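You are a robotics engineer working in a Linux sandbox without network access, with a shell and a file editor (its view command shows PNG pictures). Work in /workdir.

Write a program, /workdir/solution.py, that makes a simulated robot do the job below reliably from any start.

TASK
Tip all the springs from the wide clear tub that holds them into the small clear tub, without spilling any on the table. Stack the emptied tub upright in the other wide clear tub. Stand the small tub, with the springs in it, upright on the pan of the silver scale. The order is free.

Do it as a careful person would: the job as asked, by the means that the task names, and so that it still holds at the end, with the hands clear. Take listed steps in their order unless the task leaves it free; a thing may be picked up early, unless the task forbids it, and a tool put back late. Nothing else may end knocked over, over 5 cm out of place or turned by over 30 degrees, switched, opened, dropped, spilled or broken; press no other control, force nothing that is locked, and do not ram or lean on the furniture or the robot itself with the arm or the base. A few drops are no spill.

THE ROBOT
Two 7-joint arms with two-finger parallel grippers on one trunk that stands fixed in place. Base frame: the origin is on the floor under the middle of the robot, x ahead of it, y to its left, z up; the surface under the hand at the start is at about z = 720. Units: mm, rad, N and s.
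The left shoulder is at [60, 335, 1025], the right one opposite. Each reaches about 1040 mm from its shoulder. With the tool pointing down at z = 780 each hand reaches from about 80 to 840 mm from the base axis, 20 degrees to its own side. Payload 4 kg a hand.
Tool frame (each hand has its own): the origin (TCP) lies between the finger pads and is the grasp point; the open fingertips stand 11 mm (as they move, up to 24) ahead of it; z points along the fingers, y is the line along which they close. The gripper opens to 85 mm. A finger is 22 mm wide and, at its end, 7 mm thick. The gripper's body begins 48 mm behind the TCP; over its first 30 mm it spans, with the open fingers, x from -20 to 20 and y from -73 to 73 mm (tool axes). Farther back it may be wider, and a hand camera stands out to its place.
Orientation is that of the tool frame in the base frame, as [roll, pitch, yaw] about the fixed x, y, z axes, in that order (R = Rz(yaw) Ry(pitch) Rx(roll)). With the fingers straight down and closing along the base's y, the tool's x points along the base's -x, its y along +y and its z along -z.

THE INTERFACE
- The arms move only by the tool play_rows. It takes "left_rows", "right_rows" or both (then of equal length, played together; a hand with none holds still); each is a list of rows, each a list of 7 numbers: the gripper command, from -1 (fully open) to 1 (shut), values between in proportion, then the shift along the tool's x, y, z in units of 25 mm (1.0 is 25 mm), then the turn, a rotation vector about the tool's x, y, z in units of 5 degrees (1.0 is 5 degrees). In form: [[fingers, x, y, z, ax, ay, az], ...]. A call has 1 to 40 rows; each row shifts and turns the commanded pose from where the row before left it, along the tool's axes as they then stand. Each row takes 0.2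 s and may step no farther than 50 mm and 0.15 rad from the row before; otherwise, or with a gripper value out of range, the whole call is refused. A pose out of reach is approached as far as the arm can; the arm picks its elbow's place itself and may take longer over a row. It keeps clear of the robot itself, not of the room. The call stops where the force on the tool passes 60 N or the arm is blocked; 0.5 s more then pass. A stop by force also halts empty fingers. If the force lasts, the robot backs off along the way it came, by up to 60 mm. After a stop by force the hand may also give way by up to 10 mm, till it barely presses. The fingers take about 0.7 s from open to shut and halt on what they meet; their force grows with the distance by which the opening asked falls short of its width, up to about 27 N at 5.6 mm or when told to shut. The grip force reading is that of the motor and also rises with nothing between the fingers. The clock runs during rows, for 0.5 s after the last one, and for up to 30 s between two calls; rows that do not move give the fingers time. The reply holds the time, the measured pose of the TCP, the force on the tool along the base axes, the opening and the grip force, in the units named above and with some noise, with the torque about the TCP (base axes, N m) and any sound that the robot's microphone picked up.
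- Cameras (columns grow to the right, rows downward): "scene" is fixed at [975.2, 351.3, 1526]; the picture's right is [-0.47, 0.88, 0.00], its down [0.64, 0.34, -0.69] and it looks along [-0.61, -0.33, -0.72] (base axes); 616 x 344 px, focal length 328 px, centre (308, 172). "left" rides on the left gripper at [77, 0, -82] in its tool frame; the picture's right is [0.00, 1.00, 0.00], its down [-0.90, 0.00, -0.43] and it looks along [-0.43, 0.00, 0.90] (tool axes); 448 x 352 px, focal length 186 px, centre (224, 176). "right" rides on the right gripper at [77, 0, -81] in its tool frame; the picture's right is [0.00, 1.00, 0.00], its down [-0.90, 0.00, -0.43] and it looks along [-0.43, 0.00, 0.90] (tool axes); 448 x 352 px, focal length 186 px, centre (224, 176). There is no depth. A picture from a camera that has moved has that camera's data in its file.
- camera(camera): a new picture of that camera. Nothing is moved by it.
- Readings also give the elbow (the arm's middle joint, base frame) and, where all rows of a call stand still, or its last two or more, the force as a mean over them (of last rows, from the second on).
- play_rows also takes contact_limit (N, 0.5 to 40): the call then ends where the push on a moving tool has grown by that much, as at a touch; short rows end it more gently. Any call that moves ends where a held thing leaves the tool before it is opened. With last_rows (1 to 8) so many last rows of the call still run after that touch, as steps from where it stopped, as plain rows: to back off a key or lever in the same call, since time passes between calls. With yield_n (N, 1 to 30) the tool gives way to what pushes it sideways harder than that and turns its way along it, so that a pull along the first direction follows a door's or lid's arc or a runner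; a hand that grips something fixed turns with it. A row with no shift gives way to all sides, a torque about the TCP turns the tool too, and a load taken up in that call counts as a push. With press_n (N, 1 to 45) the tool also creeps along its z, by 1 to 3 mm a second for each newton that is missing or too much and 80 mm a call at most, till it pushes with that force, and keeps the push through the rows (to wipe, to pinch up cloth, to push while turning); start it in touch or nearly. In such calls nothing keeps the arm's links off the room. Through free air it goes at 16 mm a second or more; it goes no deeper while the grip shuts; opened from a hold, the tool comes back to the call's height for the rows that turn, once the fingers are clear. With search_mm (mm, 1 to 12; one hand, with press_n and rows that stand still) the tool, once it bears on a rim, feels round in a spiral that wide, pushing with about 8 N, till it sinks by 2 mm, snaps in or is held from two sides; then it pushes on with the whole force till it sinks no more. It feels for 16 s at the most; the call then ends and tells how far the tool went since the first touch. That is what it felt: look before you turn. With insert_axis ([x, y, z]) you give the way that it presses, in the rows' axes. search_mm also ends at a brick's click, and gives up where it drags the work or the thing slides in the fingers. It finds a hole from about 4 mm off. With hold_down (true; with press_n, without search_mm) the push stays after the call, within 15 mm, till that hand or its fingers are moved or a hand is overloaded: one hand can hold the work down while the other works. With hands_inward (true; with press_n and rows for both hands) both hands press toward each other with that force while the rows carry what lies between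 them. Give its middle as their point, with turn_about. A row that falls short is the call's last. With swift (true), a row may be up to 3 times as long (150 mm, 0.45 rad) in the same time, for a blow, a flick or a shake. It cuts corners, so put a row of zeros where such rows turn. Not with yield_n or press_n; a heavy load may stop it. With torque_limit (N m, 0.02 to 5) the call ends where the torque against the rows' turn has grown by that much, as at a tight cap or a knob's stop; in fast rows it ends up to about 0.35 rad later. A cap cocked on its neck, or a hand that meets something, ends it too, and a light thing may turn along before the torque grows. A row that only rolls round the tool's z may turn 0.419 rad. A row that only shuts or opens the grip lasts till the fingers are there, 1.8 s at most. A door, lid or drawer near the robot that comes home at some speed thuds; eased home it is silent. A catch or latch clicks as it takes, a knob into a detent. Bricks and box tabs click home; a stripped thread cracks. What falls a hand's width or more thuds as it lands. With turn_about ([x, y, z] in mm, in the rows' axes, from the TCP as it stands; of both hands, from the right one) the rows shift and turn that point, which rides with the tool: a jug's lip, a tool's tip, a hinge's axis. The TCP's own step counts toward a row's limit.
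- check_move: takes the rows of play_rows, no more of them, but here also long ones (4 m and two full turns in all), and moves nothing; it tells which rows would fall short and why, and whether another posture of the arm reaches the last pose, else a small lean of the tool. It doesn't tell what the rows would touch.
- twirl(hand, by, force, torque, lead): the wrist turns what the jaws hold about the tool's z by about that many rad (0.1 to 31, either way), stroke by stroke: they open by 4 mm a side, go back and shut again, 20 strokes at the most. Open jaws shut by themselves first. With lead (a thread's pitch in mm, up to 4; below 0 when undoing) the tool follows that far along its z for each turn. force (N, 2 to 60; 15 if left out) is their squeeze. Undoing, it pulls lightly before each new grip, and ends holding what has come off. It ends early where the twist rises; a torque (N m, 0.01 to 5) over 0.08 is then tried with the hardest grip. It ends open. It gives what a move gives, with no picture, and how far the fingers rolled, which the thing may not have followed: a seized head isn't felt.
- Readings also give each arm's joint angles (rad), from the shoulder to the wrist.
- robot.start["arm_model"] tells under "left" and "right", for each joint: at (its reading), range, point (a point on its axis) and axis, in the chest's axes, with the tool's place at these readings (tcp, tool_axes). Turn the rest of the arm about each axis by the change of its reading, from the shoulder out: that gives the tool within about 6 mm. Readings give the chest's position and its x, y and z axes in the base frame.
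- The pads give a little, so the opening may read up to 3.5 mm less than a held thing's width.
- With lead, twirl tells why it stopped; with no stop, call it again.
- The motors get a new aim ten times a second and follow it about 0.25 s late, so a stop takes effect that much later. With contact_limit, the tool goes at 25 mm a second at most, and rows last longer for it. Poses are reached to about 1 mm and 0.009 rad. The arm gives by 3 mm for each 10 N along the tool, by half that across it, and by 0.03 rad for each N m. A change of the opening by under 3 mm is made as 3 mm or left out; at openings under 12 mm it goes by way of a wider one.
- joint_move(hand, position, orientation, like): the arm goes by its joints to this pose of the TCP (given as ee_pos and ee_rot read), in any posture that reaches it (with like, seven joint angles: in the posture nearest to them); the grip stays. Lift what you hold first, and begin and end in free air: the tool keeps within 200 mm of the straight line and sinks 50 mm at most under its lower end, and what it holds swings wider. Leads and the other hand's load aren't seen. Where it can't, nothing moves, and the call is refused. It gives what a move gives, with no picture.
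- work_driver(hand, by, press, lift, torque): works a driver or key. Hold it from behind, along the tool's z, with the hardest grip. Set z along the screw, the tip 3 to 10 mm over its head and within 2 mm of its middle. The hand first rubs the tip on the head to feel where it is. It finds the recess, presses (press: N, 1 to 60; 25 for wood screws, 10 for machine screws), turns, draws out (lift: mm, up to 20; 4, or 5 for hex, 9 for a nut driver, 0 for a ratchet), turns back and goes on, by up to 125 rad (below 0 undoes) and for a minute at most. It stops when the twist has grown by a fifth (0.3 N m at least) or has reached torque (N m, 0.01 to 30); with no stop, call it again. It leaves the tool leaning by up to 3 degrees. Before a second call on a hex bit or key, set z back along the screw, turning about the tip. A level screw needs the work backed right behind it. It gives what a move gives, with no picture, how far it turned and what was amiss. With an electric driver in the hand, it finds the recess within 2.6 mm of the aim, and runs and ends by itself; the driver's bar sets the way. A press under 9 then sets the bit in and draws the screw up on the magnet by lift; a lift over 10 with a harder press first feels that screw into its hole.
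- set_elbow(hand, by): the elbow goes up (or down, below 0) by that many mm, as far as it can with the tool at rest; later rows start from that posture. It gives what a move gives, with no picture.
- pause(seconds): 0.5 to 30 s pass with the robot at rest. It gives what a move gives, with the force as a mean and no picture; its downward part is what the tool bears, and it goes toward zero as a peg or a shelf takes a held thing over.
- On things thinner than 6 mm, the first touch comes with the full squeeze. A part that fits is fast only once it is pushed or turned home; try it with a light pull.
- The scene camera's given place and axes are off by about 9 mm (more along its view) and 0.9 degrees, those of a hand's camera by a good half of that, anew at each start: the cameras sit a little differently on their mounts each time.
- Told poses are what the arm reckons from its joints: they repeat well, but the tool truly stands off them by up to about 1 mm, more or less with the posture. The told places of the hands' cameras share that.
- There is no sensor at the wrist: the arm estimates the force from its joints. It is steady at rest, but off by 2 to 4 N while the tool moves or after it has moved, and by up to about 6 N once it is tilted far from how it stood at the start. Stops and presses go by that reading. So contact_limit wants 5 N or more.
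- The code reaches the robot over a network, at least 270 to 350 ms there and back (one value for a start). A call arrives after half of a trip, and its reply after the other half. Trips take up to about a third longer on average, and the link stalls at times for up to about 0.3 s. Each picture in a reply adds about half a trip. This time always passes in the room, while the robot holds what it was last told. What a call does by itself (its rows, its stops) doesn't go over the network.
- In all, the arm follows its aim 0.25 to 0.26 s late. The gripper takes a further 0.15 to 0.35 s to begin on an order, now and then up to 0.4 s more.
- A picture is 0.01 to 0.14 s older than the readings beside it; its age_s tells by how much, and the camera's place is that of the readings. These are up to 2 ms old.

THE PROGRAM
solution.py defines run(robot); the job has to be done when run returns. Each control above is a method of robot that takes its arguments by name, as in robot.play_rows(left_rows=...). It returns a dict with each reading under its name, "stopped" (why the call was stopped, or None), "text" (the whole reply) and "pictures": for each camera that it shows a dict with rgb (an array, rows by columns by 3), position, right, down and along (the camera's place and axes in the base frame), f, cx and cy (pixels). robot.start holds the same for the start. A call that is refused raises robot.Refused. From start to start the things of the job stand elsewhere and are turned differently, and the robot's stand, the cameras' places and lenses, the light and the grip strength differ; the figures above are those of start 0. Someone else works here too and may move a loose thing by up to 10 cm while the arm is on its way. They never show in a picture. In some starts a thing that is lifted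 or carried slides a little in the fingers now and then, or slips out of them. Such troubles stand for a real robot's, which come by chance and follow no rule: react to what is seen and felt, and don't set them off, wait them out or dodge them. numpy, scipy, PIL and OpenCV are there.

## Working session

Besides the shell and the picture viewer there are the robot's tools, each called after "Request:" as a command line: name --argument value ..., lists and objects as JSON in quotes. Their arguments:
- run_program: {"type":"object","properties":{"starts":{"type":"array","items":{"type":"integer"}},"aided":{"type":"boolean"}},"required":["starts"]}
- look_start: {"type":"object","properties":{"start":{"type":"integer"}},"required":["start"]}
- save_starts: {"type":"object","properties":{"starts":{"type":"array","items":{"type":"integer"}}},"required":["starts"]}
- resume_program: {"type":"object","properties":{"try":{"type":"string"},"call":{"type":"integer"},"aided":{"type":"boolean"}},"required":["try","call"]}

Start 0 reads:
time: 0.0
left_ee_pos: [439.8, 134.8, 1058.3]
left_ee_rot: [3.141, 0.0, 3.142]
left_contact_force: [0.0, 0.0, 0.0]
left_moment: [0.0, 0.0, 0.0]
left_opening: 85.2
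left_grip_force: 0.0
left_joint angles: [-0.005, 0.361, -0.689, 1.463, 0.23, 1.4, 2.45]
left_elbow: [204.9, 337.8, 1420.0]
right_ee_pos: [397.0, -233.2, 1139.3]
right_ee_rot: [-3.141, 0.002, 3.14]
right_contact_force: [0.0, 0.0, 0.0]
right_moment: [0.0, 0.0, 0.0]
right_opening: 85.2
right_grip_force: 0.1
right_joint angles: [-0.749, 0.36, -1.466, 1.443, 0.36, 1.651, 2.461]
right_elbow: [157.0, -435.0, 1421.0]
chest position: [-0.0, -0.0, 1024.7]
chest axes: [[1.0, 0.0, 0.0], [0.0, 1.0, 0.0], [0.0, 0.0, 1.0]]
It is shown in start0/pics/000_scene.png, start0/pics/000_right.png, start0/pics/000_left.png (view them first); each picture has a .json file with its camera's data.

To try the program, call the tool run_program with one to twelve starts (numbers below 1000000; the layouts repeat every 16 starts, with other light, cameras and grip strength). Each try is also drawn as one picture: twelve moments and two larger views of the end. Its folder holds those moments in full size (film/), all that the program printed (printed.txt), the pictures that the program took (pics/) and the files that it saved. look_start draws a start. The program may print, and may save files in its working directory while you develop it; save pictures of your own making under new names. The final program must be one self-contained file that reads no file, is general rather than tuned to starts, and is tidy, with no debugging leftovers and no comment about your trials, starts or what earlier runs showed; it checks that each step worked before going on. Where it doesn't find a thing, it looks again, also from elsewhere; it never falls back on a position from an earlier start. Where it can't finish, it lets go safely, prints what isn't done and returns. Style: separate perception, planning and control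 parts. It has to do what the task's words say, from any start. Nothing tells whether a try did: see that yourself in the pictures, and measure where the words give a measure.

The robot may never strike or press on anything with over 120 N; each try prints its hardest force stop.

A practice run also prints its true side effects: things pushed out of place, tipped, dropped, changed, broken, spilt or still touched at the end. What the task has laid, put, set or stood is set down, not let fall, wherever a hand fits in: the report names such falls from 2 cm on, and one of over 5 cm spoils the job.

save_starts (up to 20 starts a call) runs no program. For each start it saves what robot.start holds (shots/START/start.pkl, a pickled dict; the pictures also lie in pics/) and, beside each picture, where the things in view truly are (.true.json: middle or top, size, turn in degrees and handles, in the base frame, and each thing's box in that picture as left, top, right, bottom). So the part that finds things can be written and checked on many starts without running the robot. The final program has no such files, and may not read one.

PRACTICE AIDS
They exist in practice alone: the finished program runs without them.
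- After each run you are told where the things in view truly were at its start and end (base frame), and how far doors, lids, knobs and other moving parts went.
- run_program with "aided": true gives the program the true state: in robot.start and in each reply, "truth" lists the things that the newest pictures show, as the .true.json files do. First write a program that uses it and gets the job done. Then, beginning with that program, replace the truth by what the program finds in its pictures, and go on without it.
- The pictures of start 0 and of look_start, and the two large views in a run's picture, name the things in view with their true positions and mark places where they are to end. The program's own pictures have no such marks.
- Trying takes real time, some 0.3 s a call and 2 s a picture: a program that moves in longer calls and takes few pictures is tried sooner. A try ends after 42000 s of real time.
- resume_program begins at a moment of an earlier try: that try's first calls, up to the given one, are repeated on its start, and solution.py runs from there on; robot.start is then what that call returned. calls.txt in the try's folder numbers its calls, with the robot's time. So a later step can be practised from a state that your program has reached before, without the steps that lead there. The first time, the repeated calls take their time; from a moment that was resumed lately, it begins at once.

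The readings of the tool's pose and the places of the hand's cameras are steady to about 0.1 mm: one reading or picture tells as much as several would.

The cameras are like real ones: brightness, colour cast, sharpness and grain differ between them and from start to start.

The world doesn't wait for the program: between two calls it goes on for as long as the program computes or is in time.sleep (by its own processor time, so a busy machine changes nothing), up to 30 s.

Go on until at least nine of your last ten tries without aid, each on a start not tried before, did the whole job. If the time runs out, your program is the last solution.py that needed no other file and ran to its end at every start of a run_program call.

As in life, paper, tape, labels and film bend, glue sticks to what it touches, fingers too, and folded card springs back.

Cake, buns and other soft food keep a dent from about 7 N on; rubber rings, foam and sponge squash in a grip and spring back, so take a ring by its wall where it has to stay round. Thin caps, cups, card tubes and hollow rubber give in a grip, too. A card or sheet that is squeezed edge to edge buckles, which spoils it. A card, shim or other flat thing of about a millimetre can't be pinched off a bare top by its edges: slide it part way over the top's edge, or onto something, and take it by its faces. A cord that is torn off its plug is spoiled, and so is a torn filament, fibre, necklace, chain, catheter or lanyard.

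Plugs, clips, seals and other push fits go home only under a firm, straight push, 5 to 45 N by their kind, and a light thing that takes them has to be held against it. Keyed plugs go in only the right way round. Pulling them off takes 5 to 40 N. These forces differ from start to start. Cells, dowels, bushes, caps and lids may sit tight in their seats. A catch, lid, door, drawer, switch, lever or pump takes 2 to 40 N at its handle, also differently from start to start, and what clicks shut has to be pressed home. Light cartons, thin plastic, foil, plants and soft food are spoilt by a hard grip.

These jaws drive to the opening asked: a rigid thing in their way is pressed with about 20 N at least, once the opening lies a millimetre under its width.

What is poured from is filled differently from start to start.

```bash
cd /workdir; ls -laR . | head -50; cat start0/pics/*.json; nproc; python3 -c "import cv2, scipy, numpy; print(cv2.__version__, scipy.__version__, numpy.__version__)"
```

```text
.:
total 16
drwxr-xr-x  4 agent agent 4096 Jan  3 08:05 .
drwxr-xr-x 22 root  root  4096 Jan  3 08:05 ..
drwxr-xr-x  2 agent agent 4096 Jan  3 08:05 pics
drwxr-xr-x  3 agent agent 4096 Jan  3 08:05 start0

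./pics:
total 8
drwxr-xr-x 2 agent agent 4096 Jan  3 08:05 .
drwxr-xr-x 4 agent agent 4096 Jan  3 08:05 ..

./start0:
total 12
drwxr-xr-x 3 agent agent 4096 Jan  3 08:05 .
drwxr-xr-x 4 agent agent 4096 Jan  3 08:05 ..
drwxr-xr-x 2 agent agent 4096 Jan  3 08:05 pics

./start0/pics:
total 820
drwxr-xr-x 2 agent agent   4096 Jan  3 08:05 .
drwxr-xr-x 3 agent agent   4096 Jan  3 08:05 ..
-rw-r--r-- 1 agent agent    195 Jan  1  1970 000_left.json
-rw-r--r-- 1 agent agent 257232 Jan  1  1970 000_left.png
-rw-r--r-- 1 agent agent    195 Jan  1  1970 000_right.json
-rw-r--r-- 1 agent agent 236849 Jan  1  1970 000_right.png
-rw-r--r-- 1 agent agent    196 Jan  1  1970 000_scene.json
-rw-r--r-- 1 agent agent 319676 Jan  1  1970 000_scene.png
{"position": [362.8, 133.9, 1139.7], "right": [-0.0002, 1.0, -0.0002], "down": [0.9026, 0.0003, 0.4305], "along": [0.4305, -0.0001, -0.9026], "f": 185.5, "cx": 224.0, "cy": 176.0, "age_s": 0.046}{"position": [320.2, -232.9, 1220.5], "right": [0.0008, 1.0, 0.0001], "down": [0.9017, -0.0008, 0.4326], "along": [0.4326, -0.0002, -0.9017], "f": 185.5, "cx": 224.0, "cy": 176.0, "age_s": 0.044}{"position": [975.2, 351.3, 1526.0], "right": [-0.4722, 0.8815, 0.0], "down": [0.6387, 0.3421, -0.6892], "along": [-0.6076, -0.3254, -0.7245], "f": 327.9, "cx": 308.0, "cy": 172.0, "age_s": 0.111}2
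4.12.0 1.16.1 2.3.5
```

View /workdir/start0/pics/000_scene.png

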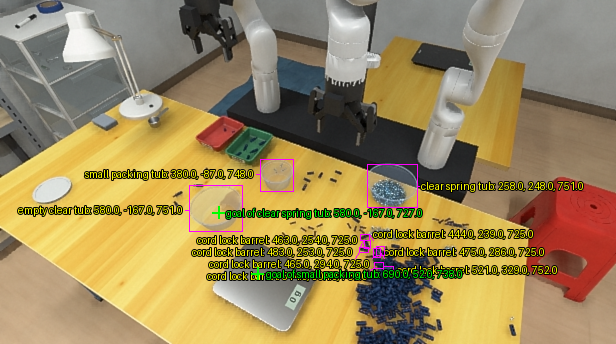

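View /workdir/start0/pics/000_right.png

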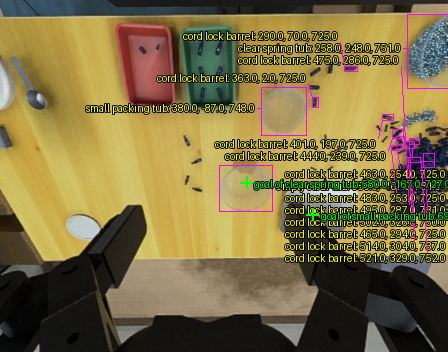

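View /workdir/start0/pics/000_left.png

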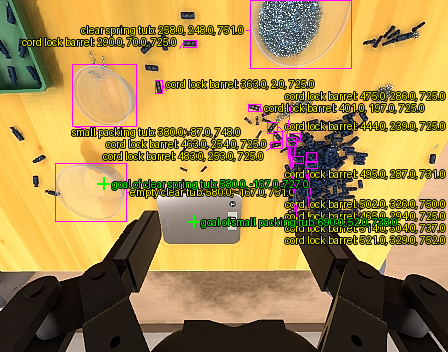

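Request:
save_starts --starts '[0,1,2,3,4,5,6,7,8,9,10,11,12,13,14,15]'

```text
shots/0: start.pkl, pics/000_scene.true.json, pics/000_right.true.json, pics/000_left.true.json
shots/1: start.pkl, pics/000_scene.true.json, pics/000_right.true.json, pics/000_left.true.json
shots/2: start.pkl, pics/000_scene.true.json, pics/000_right.true.json, pics/000_left.true.json
shots/3: start.pkl, pics/000_scene.true.json, pics/000_right.true.json, pics/000_left.true.json
shots/4: start.pkl, pics/000_scene.true.json, pics/000_right.true.json, pics/000_left.true.json
shots/5: start.pkl, pics/000_scene.true.json, pics/000_right.true.json, pics/000_left.true.json
shots/6: start.pkl, pics/000_scene.true.json, pics/000_right.true.json, pics/000_left.true.json
shots/7: start.pkl, pics/000_scene.true.json, pics/000_right.true.json, pics/000_left.true.json
shots/8: start.pkl, pics/000_scene.true.json, pics/000_right.true.json, pics/000_left.true.json
shots/9: start.pkl, pics/000_scene.true.json, pics/000_right.true.json, pics/000_left.true.json
shots/10: start.pkl, pics/000_scene.true.json, pics/000_right.true.json, pics/000_left.true.json
shots/11: start.pkl, pics/000_scene.true.json, pics/000_right.true.json, pics/000_left.true.json
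shots/12: start.pkl, pics/000_scene.true.json, pics/000_right.true.json, pics/000_left.true.json
shots/13: start.pkl, pics/000_scene.true.json, pics/000_right.true.json, pics/000_left.true.json
shots/14: start.pkl, pics/000_scene.true.json, pics/000_right.true.json, pics/000_left.true.json
shots/15: start.pkl, pics/000_scene.true.json, pics/000_right.true.json, pics/000_left.true.json
```

```bash
cd /workdir; ls -R shots/0; cat shots/0/pics/000_scene.true.json; echo; python3 -c "
import pickle
d=pickle.load(open('shots/0/start.pkl','rb'))
for k,v in d.items():
    if k=='pictures':
        for c,p in v.items(): print(c,{a:(b if a!='rgb' else b.shape) for a,b in p.items()})
    else: print(k,repr(v))
"
```

```text
shots/0:
pics
start.pkl

shots/0/pics:
000_left.json
000_left.png
000_left.true.json
000_right.json
000_right.png
000_right.true.json
000_scene.json
000_scene.png
000_scene.true.json
{"time_s": 0.0, "things": [{"name": "clear spring tub", "centre": [258.0, 248.0, 751.0], "size": [146.0, 146.0, 62.0], "yaw": 78.0, "tilt": 0, "foot_top_z": [720.0, 782.0], "box": [367, 164, 417, 207]}, {"name": "small packing tub", "centre": [380.0, -87.0, 748.0], "size": [98.0, 98.0, 56.0], "yaw": -180.0, "tilt": 0, "foot_top_z": [720.0, 776.0], "box": [260, 159, 293, 191]}, {"name": "empty clear tub", "centre": [580.0, -167.0, 751.0], "size": [140.0, 140.0, 62.0], "yaw": -41.0, "tilt": 0, "foot_top_z": [720.0, 782.0], "box": [189, 185, 242, 231]}, {"name": "small scale pan", "top": [690.0, 52.0, 738.0], "size": [146.0, 140.0], "yaw": -180.0}, {"name": "cord lock barrel", "centre": [401.0, 197.0, 725.0], "size": [10.0, 10.0, 24.0], "yaw": 165.0, "tilt": 90, "foot_top_z": [720.0, 730.0]}, {"name": "cord lock barrel", "centre": [444.0, 239.0, 725.0], "size": [10.0, 10.0, 24.0], "yaw":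 -123.0, "tilt": 90, "foot_top_z": [720.0, 730.0], "box": [360, 234, 369, 240]}, {"name": "cord lock barrel", "centre": [463.0, 254.0, 725.0], "size": [10.0, 10.0, 24.0], "yaw": -46.0, "tilt": 90, "foot_top_z": [720.0, 730.0], "box": [364, 240, 370, 248]}, {"name": "cord lock barrel", "centre": [483.0, 253.0, 725.0], "size": [10.0, 10.0, 24.0], "yaw": 14.0, "tilt": 90, "foot_top_z": [720.0, 730.0], "box": [359, 247, 368, 252]}, {"name": "cord lock barrel", "centre": [495.0, 287.0, 731.0], "size": [10.0, 10.0, 24.0], "yaw": 115.0, "tilt": 69, "foot_top_z": [721.0, 742.0]}, {"name": "cord lock barrel", "centre": [363.0, 2.0, 725.0], "size": [10.0, 10.0, 24.0], "yaw": -85.0, "tilt": 90, "foot_top_z": [720.0, 730.0]}, {"name": "cord lock barrel", "centre": [502.0, 326.0, 750.0], "size": [10.0, 10.0, 24.0], "yaw": 127.0, "tilt": 59, "foot_top_z": [739.0, 762.0]}, {"name": "cord lock barrel", "centre": [475.0, 286.0, 725.0], "size": [10.0, 10.0, 24.0], "yaw": -37.0, "tilt": 90, "foot_top_z": [720.0, 730.0], "box": [373, 248, 380, 257]}, {"name": "cord lock barrel", "centre": [465.0, 294.0, 725.0], "size": [10.0, 10.0, 24.0], "yaw": -26.0, "tilt": 90, "foot_top_z": [720.0, 730.0], "box": [376, 246, 384, 255]}, {"name": "cord lock barrel", "centre": [514.0, 304.0, 737.0], "size": [10.0, 10.0, 24.0], "yaw": -25.0, "tilt": 125, "foot_top_z": [724.0, 749.0], "box": [374, 262, 383, 268]}, {"name": "cord lock barrel", "centre": [521.0, 329.0, 752.0], "size": [10.0, 10.0, 24.0], "yaw": -160.0, "tilt": 76, "foot_top_z": [743.0, 762.0], "box": [383, 266, 393, 271]}, {"name": "cord lock barrel", "centre": [290.0, 70.0, 725.0], "size": [10.0, 10.0, 24.0], "yaw": -180.0, "tilt": 90, "foot_top_z": [720.0, 730.0]}]}
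stopped None
text 'time: 0.0\nleft_ee_pos: [439.8, 134.8, 1058.3]\nleft_ee_rot: [3.141, 0.0, 3.142]\nleft_contact_force: [0.0, 0.0, 0.0]\nleft_moment: [0.0, 0.0, 0.0]\nleft_opening: 85.2\nleft_grip_force: 0.0\nleft_joint angles: [-0.005, 0.361, -0.689, 1.463, 0.23, 1.4, 2.45]\nleft_elbow: [204.9, 337.8, 1420.0]\nright_ee_pos: [397.0, -233.2, 1139.3]\nright_ee_rot: [-3.141, 0.002, 3.14]\nright_contact_force: [0.0, 0.0, 0.0]\nright_moment: [0.0, 0.0, 0.0]\nright_opening: 85.2\nright_grip_force: 0.1\nright_joint angles: [-0.749, 0.36, -1.466, 1.443, 0.36, 1.651, 2.461]\nright_elbow: [157.0, -435.0, 1421.0]\nchest position: [-0.0, -0.0, 1024.7]\nchest axes: [[1.0, 0.0, 0.0], [0.0, 1.0, 0.0], [0.0, 0.0, 1.0]]'
time 0.0
left_ee_pos [439.8, 134.8, 1058.3]
left_ee_rot [3.141, 0.0, 3.142]
left_contact_force [0.0, 0.0, 0.0]
left_moment [0.0, 0.0, 0.0]
left_opening 85.2
left_grip_force 0.0
left_joint angles [-0.005, 0.361, -0.689, 1.463, 0.23, 1.4, 2.45]
left_elbow [204.9, 337.8, 1420.0]
right_ee_pos [397.0, -233.2, 1139.3]
right_ee_rot [-3.141, 0.002, 3.14]
right_contact_force [0.0, 0.0, 0.0]
right_moment [0.0, 0.0, 0.0]
right_opening 85.2
right_grip_force 0.1
right_joint angles [-0.749, 0.36, -1.466, 1.443, 0.36, 1.651, 2.461]
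right_elbow [157.0, -435.0, 1421.0]
chest position [-0.0, -0.0, 1024.7]
chest axes [[1.0, 0.0, 0.0], [0.0, 1.0, 0.0], [0.0, 0.0, 1.0]]
scene {'position': array([ 975.2,  351.3, 1526. ]), 'right': array([-0.4722,  0.8815,  0.    ]), 'down': array([ 0.6387,  0.3421, -0.6892]), 'along': array([-0.6076, -0.3254, -0.7245]), 'f': 327.9, 'cx': 308.0, 'cy': 172.0, 'age_s': 0.111, 'rgb': (344, 616, 3)}
right {'position': array([ 320.2, -232.9, 1220.5]), 'right': array([8.e-04, 1.e+00, 1.e-04]), 'down': array([ 9.017e-01, -8.000e-04,  4.326e-01]), 'along': array([ 4.326e-01, -2.000e-04, -9.017e-01]), 'f': 185.5, 'cx': 224.0, 'cy': 176.0, 'age_s': 0.044, 'rgb': (352, 448, 3)}
left {'position': array([ 362.8,  133.9, 1139.7]), 'right': array([-2.e-04,  1.e+00, -2.e-04]), 'down': array([9.026e-01, 3.000e-04, 4.305e-01]), 'along': array([ 4.305e-01, -1.000e-04, -9.026e-01]), 'f': 185.5, 'cx': 224.0, 'cy': 176.0, 'age_s': 0.046, 'rgb': (352, 448, 3)}
arm_model {'left': {'at': [-0.00576, 0.36076, -0.68923, 1.46293, 0.22986, 1.39975, 2.45062], 'range': [[-3.05433, 3.05433], [-2.19911, 2.19911], [-3.05433, 3.05433], [0.03491, 2.53073], [-3.05433, 3.05433], [-2.04204, 2.04204], [-3.05433, 3.05433]], 'point': [[60.0, 330.0, -128.4], [60.0, 335.4, 0.0], [134.2, 342.2, 196.8], [204.7, 337.7, 395.1], [359.2, 201.8, 361.1], [439.6, 135.2, 343.0], [439.5, 135.0, 175.6]], 'axis': [[0.0, 0.0, -1.0], [-0.0057, 1.0, 0.0], [0.353, 0.002, 0.9356], [0.5906, 0.7751, -0.2245], [0.7594, -0.6279, -0.1701], [0.6372, 0.7707, 0.0001], [0.0002, 0.0, -1.0]], 'slides': [False, False, False, False, False, False, False], 'tcp': [439.5, 135.0, 33.5], 'tool_axes': [[-1.0, 0.0, -0.0002], [0.0, 1.0, 0.0], [0.0002, 0.0, -1.0]]}, 'right': {'at': [-0.74822, 0.35954, -1.4652, 1.44409, 0.36006, 1.65038, 2.46091], 'range':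 [[-3.05433, 3.05433], [-2.19911, 2.19911], [-3.05433, 3.05433], [0.03491, 2.53073], [-3.05433, 3.05433], [-2.04204, 2.04204], [-3.05433, 3.05433]], 'point': [[60.0, -330.0, -128.4], [56.3, -333.9, 0.0], [106.2, -389.0, 196.9], [156.6, -434.8, 396.1], [314.3, -299.7, 415.3], [396.4, -233.3, 423.9], [396.6, -233.1, 256.5]], 'axis': [[0.0, 0.0, 1.0], [0.6803, 0.7329, 0.0], [-0.2578, 0.2393, -0.9361], [-0.6105, 0.7105, 0.3498], [-0.7754, -0.6262, -0.0815], [-0.6282, 0.7781, -0.0014], [-0.0024, -0.0001, 1.0]], 'slides': [False, False, False, False, False, False, False], 'tcp': [397.0, -233.1, 114.4], 'tool_axes': [[-1.0, 0.0015, -0.0024], [0.0015, 1.0, 0.0001], [0.0024, 0.0001, -1.0]]}}
```

```bash
cd /workdir; cat > summ.py <<'E'
import json,pickle,sys,glob,os
import numpy as np
for s in sorted(int(x) for x in os.listdir('shots')):
    T={}
    for c in ['scene','left','right']:
        for t in json.load(open(f'shots/{s}/pics/000_{c}.true.json'))['things']:
            if 'cord' not in t['name']: T[t['name']]=t
    d=pickle.load(open(f'shots/{s}/start.pkl','rb'))
    print(s,d['left_ee_pos'],d['right_ee_pos'],d['chest position'],d['pictures']['scene']['position'],d['pictures']['scene']['f'],d['pictures']['left']['f'],d['pictures']['right']['f'])
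    for n,t in T.items(): print('    ',n,t.get('centre',t.get('top')),t['size'],t['yaw'],t.get('foot_top_z'))
E
python3 summ.py
python3 -c "
import pickle,numpy as np,cv2
for c in ['scene','left','right']:
  for g in range(4):
    ims=[pickle.load(open(f'shots/{s}/start.pkl','rb'))['pictures'][c]['rgb'] for s in range(4*g,4*g+4)]
    im=np.vstack([np.hstack(ims[:2]),np.hstack(ims[2:])])
    cv2.imwrite(f'/tmp/m_{c}_{g}.png',cv2.resize(im[...,::-1],None,fx=1.6,fy=1.6,interpolation=cv2.INTER_CUBIC))
"
```

```text
0 [439.8, 134.8, 1058.3] [397.0, -233.2, 1139.3] [-0.0, -0.0, 1024.7] [ 975.2  351.3 1526. ] 327.9 185.5 185.5
     clear spring tub [258.0, 248.0, 751.0] [146.0, 146.0, 62.0] 78.0 [720.0, 782.0]
     small packing tub [380.0, -87.0, 748.0] [98.0, 98.0, 56.0] -180.0 [720.0, 776.0]
     empty clear tub [580.0, -167.0, 751.0] [140.0, 140.0, 62.0] -41.0 [720.0, 782.0]
     small scale pan [690.0, 52.0, 738.0] [146.0, 140.0] -180.0 None
1 [426.9, 170.3, 1072.5] [395.3, -234.6, 1125.7] [0.1, -0.1, 1024.6] [1011.1  389.7 1509.9] 330.9 185.5 185.5
     clear spring tub [320.0, 210.0, 751.0] [146.0, 146.0, 62.0] -179.0 [720.0, 782.0]
     small packing tub [430.0, -87.0, 748.0] [98.0, 98.0, 56.0] -180.0 [720.0, 776.0]
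     empty clear tub [636.0, -139.0, 751.0] [140.0, 140.0, 62.0] -172.0 [720.0, 782.0]
     small scale pan [740.0, 52.0, 738.0] [146.0, 140.0] 180.0 None
2 [432.8, 154.9, 1095.8] [396.3, -233.5, 1126.1] [-0.1, 0.0, 1024.8] [ 690.7  536.1 1608.5] 371.5 185.5 185.5
     clear spring tub [343.0, 214.0, 751.0] [146.0, 146.0, 62.0] 180.0 [720.0, 782.0]
     small packing tub [430.0, -88.0, 748.0] [98.0, 98.0, 56.0] 180.0 [720.0, 776.0]
     empty clear tub [627.0, -170.0, 751.0] [140.0, 140.0, 62.0] -95.0 [720.0, 782.0]
     small scale pan [740.0, 52.0, 738.0] [146.0, 140.0] 180.0 None
     green parts tray [345.0, -255.0, 737.0] [150.0, 105.0, 35.0] -178.0 [720.0, 755.0]
3 [439.4, 135.7, 1122.8] [422.0, -182.4, 1151.7] [0.0, 0.0, 1025.0] [1046.4 -119.3 1576.7] 349.1 185.5 185.5
     clear spring tub [323.0, 194.0, 751.0] [146.0, 146.0, 62.0] -69.0 [720.0, 782.0]
     small packing tub [430.0, -88.0, 748.0] [98.0, 98.0, 56.0] 180.0 [720.0, 776.0]
     empty clear tub [612.0, -180.0, 751.0] [140.0, 140.0, 62.0] -102.0 [720.0, 782.0]
     small scale pan [740.0, 52.0, 738.0] [146.0, 140.0] 180.0 None
4 [438.5, 139.0, 1078.9] [400.0, -226.4, 1120.6] [0.1, 0.1, 1024.8] [ 947.1   30.1 1662.3] 324.0 185.5 185.5
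     clear spring tub [316.0, 236.0, 751.0] [146.0, 146.0, 62.0] 68.0 [720.0, 782.0]
     small packing tub [430.0, -88.0, 748.0] [98.0, 98.0, 56.0] 180.0 [720.0, 776.0]
     empty clear tub [664.0, -131.0, 751.0] [140.0, 140.0, 62.0] -2.0 [720.0, 782.0]
     small scale pan [740.0, 52.0, 738.0] [146.0, 140.0] 180.0 None
5 [370.2, 64.5, 1128.5] [467.8, -458.6, 1092.8] [0.1, -0.0, 1024.6] [ 618.2  641.5 1422.4] 429.0 185.5 185.5
     clear spring tub [310.0, 106.0, 751.0] [146.0, 146.0, 62.0] -73.0 [720.0, 782.0]
     small packing tub [430.0, -187.0, 748.0] [98.0, 98.0, 56.0] -180.0 [720.0, 776.0]
     empty clear tub [578.0, -298.0, 751.0] [140.0, 140.0, 62.0] 175.0 [720.0, 782.0]
     small scale pan [740.0, -48.0, 738.0] [146.0, 140.0] 180.0 None
     red parts tray [340.0, -490.0, 737.0] [150.0, 105.0, 35.0] 177.0 [720.0, 755.0]
     green parts tray [345.0, -355.0, 737.0] [150.0, 105.0, 35.0] -178.0 [720.0, 755.0]
     half-moulded barrel [302.0, -502.0, 729.0] [10.0, 10.0, 14.0] -50.0 [724.0, 734.0]
6 [449.6, 96.4, 1086.0] [416.5, -195.5, 1074.6] [0.0, -0.0, 1024.7] [ 748.3  565.1 1583.4] 405.7 185.5 185.5
     clear spring tub [361.0, 208.0, 751.0] [146.0, 146.0, 62.0] 122.0 [720.0, 782.0]
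     small packing tub [480.0, -138.0, 748.0] [98.0, 98.0, 56.0] 180.0 [720.0, 776.0]
     empty clear tub [736.0, -204.0, 751.0] [140.0, 140.0, 62.0] 162.0 [720.0, 782.0]
     small scale pan [790.0, 2.0, 738.0] [146.0, 140.0] 180.0 None
     green parts tray [395.0, -305.0, 737.0] [150.0, 105.0, 35.0] -178.0 [720.0, 755.0]
7 [365.6, 88.4, 1148.5] [496.8, -220.3, 1057.6] [0.0, -0.0, 1025.0] [1498.3  114.5 1552.1] 472.6 185.5 185.5
     clear spring tub [299.0, 191.0, 751.0] [146.0, 146.0, 62.0] 4.0 [720.0, 782.0]
     small packing tub [430.0, -138.0, 748.0] [98.0, 98.0, 56.0] 180.0 [720.0, 776.0]
     empty clear tub [566.0, -133.0, 751.0] [140.0, 140.0, 62.0] -2.0 [720.0, 782.0]
     small scale pan [740.0, 2.0, 738.0] [146.0, 140.0] 180.0 None
     green parts tray [345.0, -305.0, 737.0] [150.0, 105.0, 35.0] -178.0 [720.0, 755.0]
8 [365.9, 85.0, 1151.8] [471.4, -270.5, 1062.3] [-0.1, -0.1, 1024.9] [ 906.8  506.5 1489. ] 375.3 185.5 185.5
     clear spring tub [375.0, 130.0, 751.0] [146.0, 146.0, 62.0] -81.0 [720.0, 782.0]
     small packing tub [480.0, -188.0, 748.0] [98.0, 98.0, 56.0] 180.0 [720.0, 776.0]
     empty clear tub [663.0, -225.0, 751.0] [140.0, 140.0, 62.0] 88.0 [720.0, 782.0]
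     small scale pan [790.0, -48.0, 738.0] [146.0, 140.0] 180.0 None
     green parts tray [395.0, -355.0, 737.0] [150.0, 105.0, 35.0] -178.0 [720.0, 755.0]
9 [369.8, 68.7, 1150.1] [382.6, -255.5, 1135.4] [-0.1, 0.1, 1024.7] [ 644.5 -803.4 1408.4] 419.5 185.5 185.5
     clear spring tub [321.0, 83.0, 751.0] [146.0, 146.0, 62.0] -79.0 [720.0, 782.0]
     small packing tub [430.0, -188.0, 748.0] [98.0, 98.0, 56.0] 180.0 [720.0, 776.0]
     empty clear tub [636.0, -248.0, 751.0] [140.0, 140.0, 62.0] 164.0 [720.0, 782.0]
     small scale pan [740.0, -48.0, 738.0] [146.0, 140.0] 180.0 None
     green parts tray [345.0, -355.0, 737.0] [150.0, 105.0, 35.0] -178.0 [720.0, 755.0]
10 [451.2, 87.8, 1049.2] [378.6, -260.6, 1153.8] [0.1, -0.0, 1024.8] [ -46.4 -380.1 1638.2] 472.6 185.5 185.5
     clear spring tub [272.0, 189.0, 751.0] [146.0, 146.0, 62.0] 4.0 [720.0, 782.0]
     small packing tub [380.0, -138.0, 748.0] [98.0, 98.0, 56.0] 180.0 [720.0, 776.0]
     empty clear tub [577.0, -224.0, 751.0] [140.0, 140.0, 62.0] -67.0 [720.0, 782.0]
     small scale pan [690.0, 2.0, 738.0] [146.0, 140.0] 180.0 NoneTraceback (most recent call last):
  File "/workdir/summ.py", line 10, in <module>
    for n,t in T.items(): print('    ',n,t.get('centre',t.get('top')),t['size'],t['yaw'],t.get('foot_top_z'))
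                                                                      ~^^^^^^^^
KeyError: 'size'
```

View /tmp/m_scene_0.png

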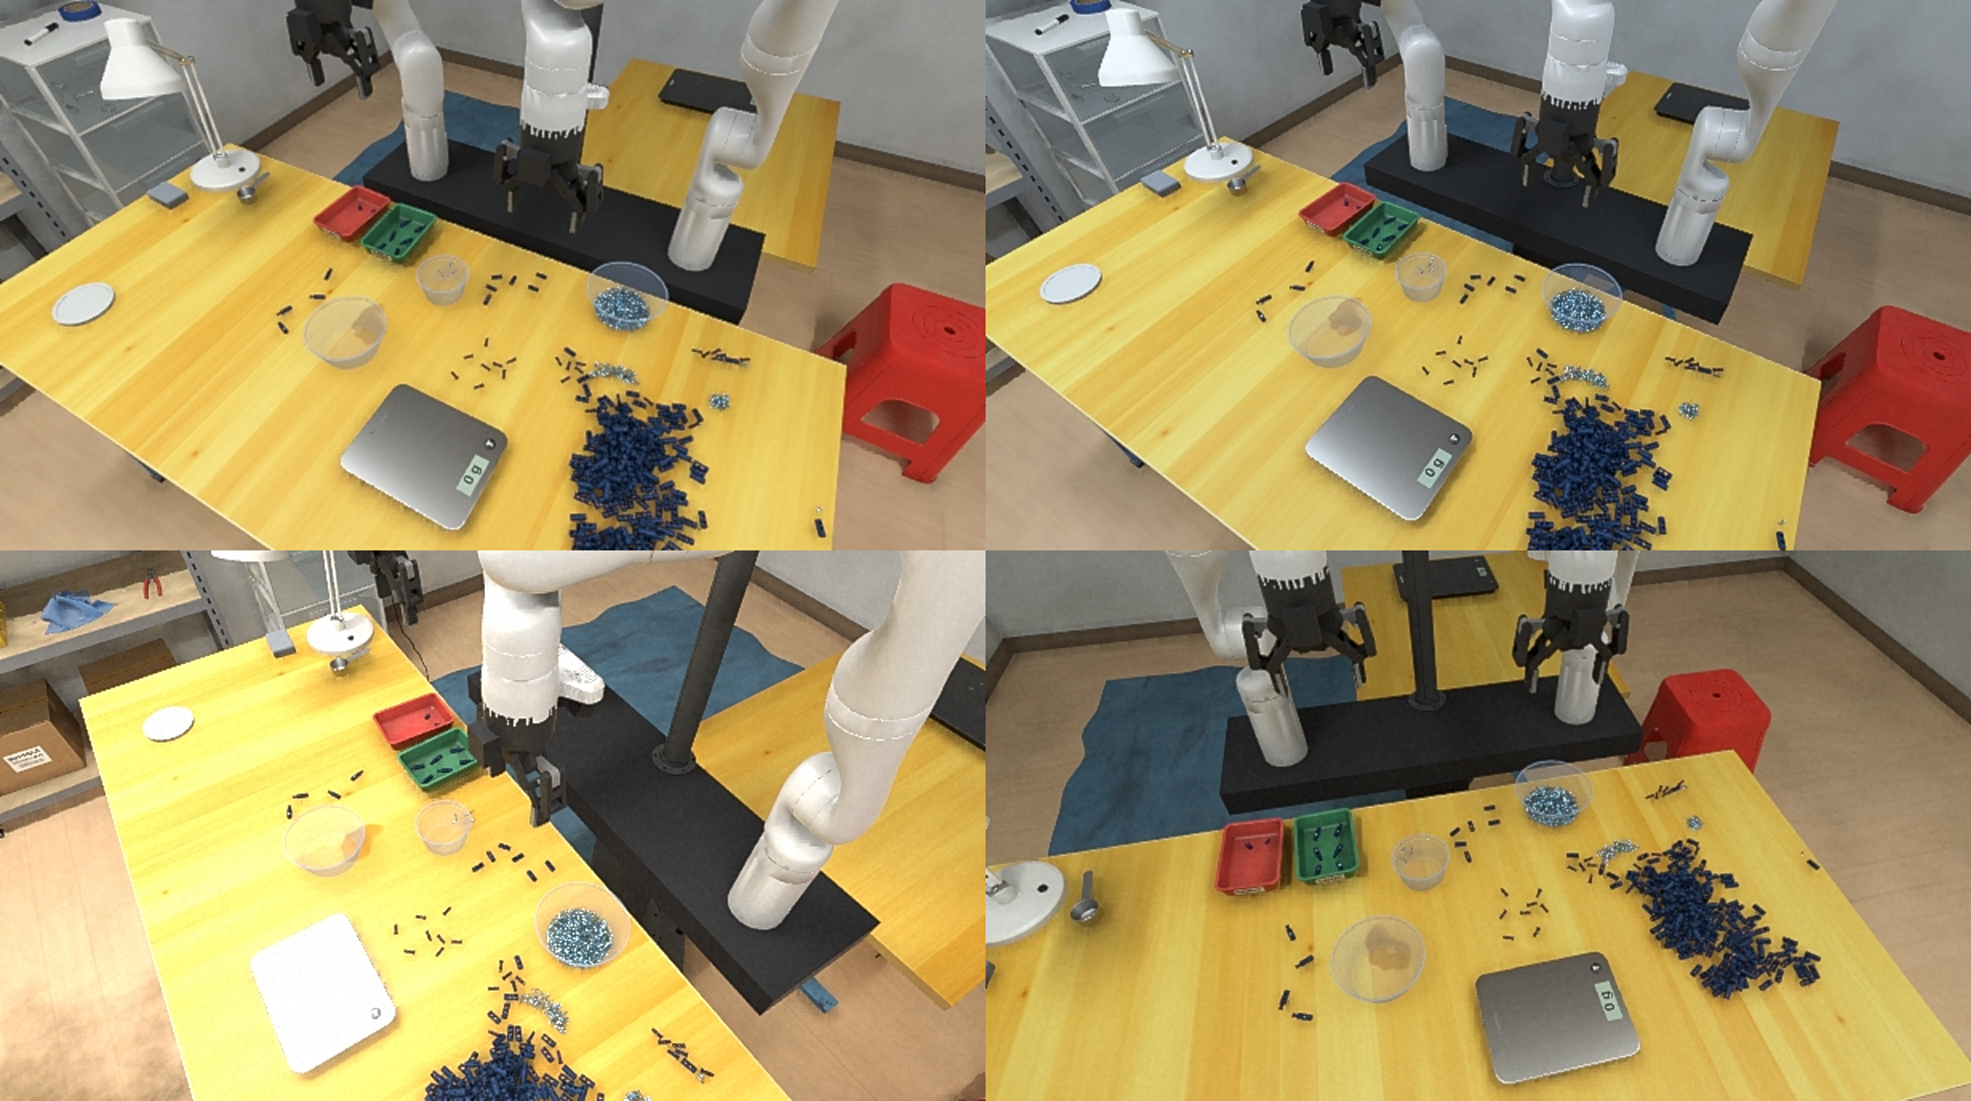

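View /tmp/m_left_0.png

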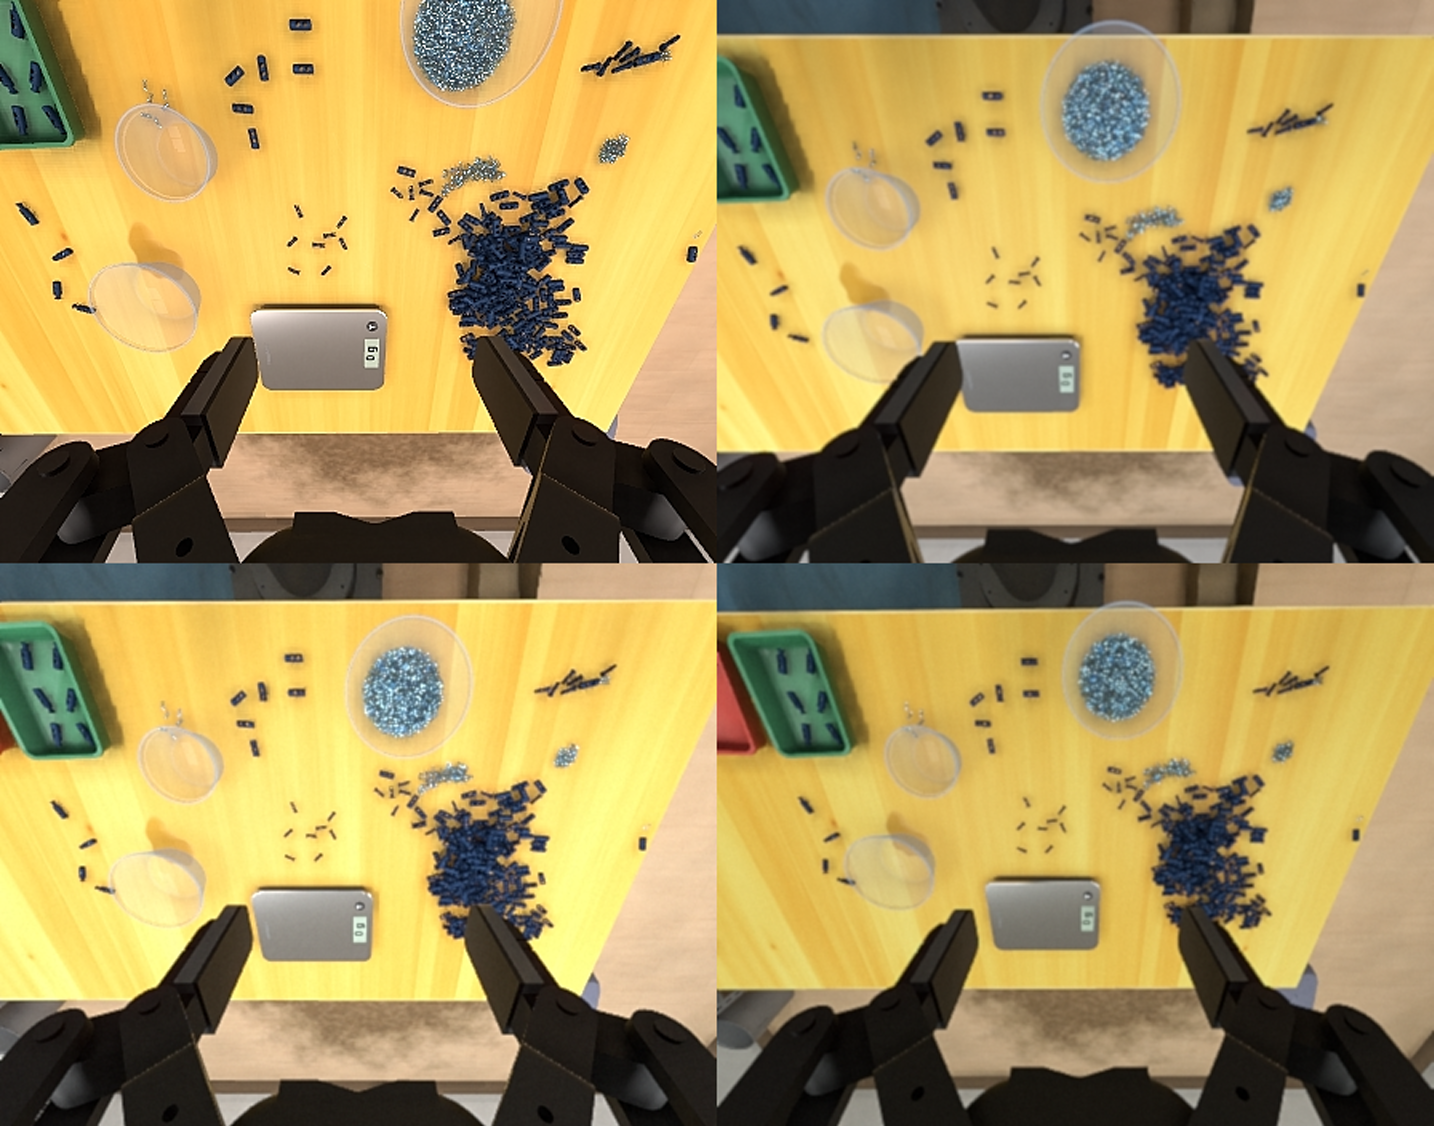

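```bash
cd /workdir; sed -i "s/t\['size'\],t\['yaw'\]/t.get('size'),t.get('yaw')/; s/if 'cord' not in t\['name'\]/if 'barrel' not in t['name']/" summ.py; python3 summ.py | sed -n '/^10 /,$p'
python3 -c "
import pickle,numpy as np,cv2
d=pickle.load(open('shots/0/start.pkl','rb'))['pictures']
a=cv2.resize(d['scene']['rgb'][150:240,180:430,::-1],None,fx=6,fy=6,interpolation=cv2.INTER_CUBIC)
cv2.imwrite('/tmp/z.png',a)
ims=[pickle.load(open(f'shots/{s}/start.pkl','rb'))['pictures']['scene']['rgb'] for s in range(4,16)]
im=np.vstack([np.hstack(ims[3*i:3*i+3]) for i in range(4)])
cv2.imwrite('/tmp/m.png',im[...,::-1])
"
```

```text
10 [451.2, 87.8, 1049.2] [378.6, -260.6, 1153.8] [0.1, -0.0, 1024.8] [ -46.4 -380.1 1638.2] 472.6 185.5 185.5
     clear spring tub [272.0, 189.0, 751.0] [146.0, 146.0, 62.0] 4.0 [720.0, 782.0]
     small packing tub [380.0, -138.0, 748.0] [98.0, 98.0, 56.0] 180.0 [720.0, 776.0]
     empty clear tub [577.0, -224.0, 751.0] [140.0, 140.0, 62.0] -67.0 [720.0, 782.0]
     small scale pan [690.0, 2.0, 738.0] [146.0, 140.0] 180.0 None
     cord lock plunger [430.0, 176.0, 723.0] [8.0, 8.0, 19.0] -19.0 [717.0, 730.0]
     small scale tare button [635.0, 106.0, 739.0] None None None
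11 [453.1, 79.8, 1075.5] [406.6, -215.6, 1084.6] [0.1, -0.0, 1024.8] [1108.6  -91.3 1535.3] 344.5 185.5 185.5
     clear spring tub [334.0, 229.0, 751.0] [146.0, 146.0, 62.0] -179.0 [720.0, 782.0]
     small packing tub [430.0, -138.0, 748.0] [98.0, 98.0, 56.0] 180.0 [720.0, 776.0]
     empty clear tub [679.0, -220.0, 751.0] [140.0, 140.0, 62.0] -91.0 [720.0, 782.0]
     small scale pan [740.0, 2.0, 738.0] [146.0, 140.0] 180.0 None
     finished cord lock [345.0, -325.0, 729.0] [10.0, 10.0, 24.0] 107.0 [724.0, 734.0]
     green parts tray [345.0, -305.0, 737.0] [150.0, 105.0, 35.0] -178.0 [720.0, 755.0]
12 [426.3, 173.0, 1112.8] [415.5, -197.2, 1131.0] [-0.0, -0.1, 1024.8] [ 811.2  456.  1626.2] 360.6 185.5 185.5
     clear spring tub [300.0, 230.0, 751.0] [146.0, 146.0, 62.0] -96.0 [720.0, 782.0]
     small packing tub [430.0, -88.0, 748.0] [98.0, 98.0, 56.0] 180.0 [720.0, 776.0]
     empty clear tub [618.0, -169.0, 751.0] [140.0, 140.0, 62.0] 171.0 [720.0, 782.0]
     small scale pan [740.0, 52.0, 738.0] [146.0, 140.0] 180.0 None
     finished cord lock [345.0, -275.0, 729.0] [10.0, 10.0, 24.0] 107.0 [724.0, 734.0]
     green parts tray [345.0, -255.0, 737.0] [150.0, 105.0, 35.0] -178.0 [720.0, 755.0]
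13 [451.4, 88.8, 1105.9] [378.7, -261.2, 1129.7] [0.1, 0.1, 1024.8] [ 970.6  104.3 1617.8] 330.7 185.5 185.5
     clear spring tub [255.0, 147.0, 751.0] [146.0, 146.0, 62.0] -18.0 [720.0, 782.0]
     small packing tub [380.0, -188.0, 748.0] [98.0, 98.0, 56.0] 180.0 [720.0, 776.0]
     empty clear tub [551.0, -266.0, 751.0] [140.0, 140.0, 62.0] 1.0 [720.0, 782.0]
     small scale pan [690.0, -48.0, 738.0] [146.0, 140.0] 180.0 None
14 [451.9, 88.3, 1068.2] [411.0, -206.0, 1137.6] [-0.0, 0.1, 1024.7] [1019.9 -449.6 1431.5] 411.2 185.5 185.5
     clear spring tub [320.0, 218.0, 751.0] [146.0, 146.0, 62.0] -28.0 [720.0, 782.0]
     small packing tub [430.0, -138.0, 748.0] [98.0, 98.0, 56.0] 180.0 [720.0, 776.0]
     empty clear tub [654.0, -200.0, 751.0] [140.0, 140.0, 62.0] -157.0 [720.0, 782.0]
     small scale pan [740.0, 2.0, 738.0] [146.0, 140.0] 180.0 None
15 [430.5, 161.9, 1141.8] [491.1, -232.8, 1067.9] [-0.0, 0.1, 1024.8] [ 502.4  728.8 1428.5] 472.6 185.5 185.5
     clear spring tub [322.0, 160.0, 751.0] [146.0, 146.0, 62.0] -84.0 [720.0, 782.0]
     small packing tub [430.0, -138.0, 748.0] [98.0, 98.0, 56.0] 180.0 [720.0, 776.0]
     empty clear tub [568.0, -141.0, 751.0] [140.0, 140.0, 62.0] 93.0 [720.0, 782.0]
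     small scale pan [740.0, 2.0, 738.0] [146.0, 140.0] 180.0 None
     finished cord lock [660.0, -355.0, 725.0] [10.0, 10.0, 24.0] -20.0 [720.0, 730.0]
     green parts tray [345.0, -305.0, 737.0] [150.0, 105.0, 35.0] -178.0 [720.0, 755.0]
```

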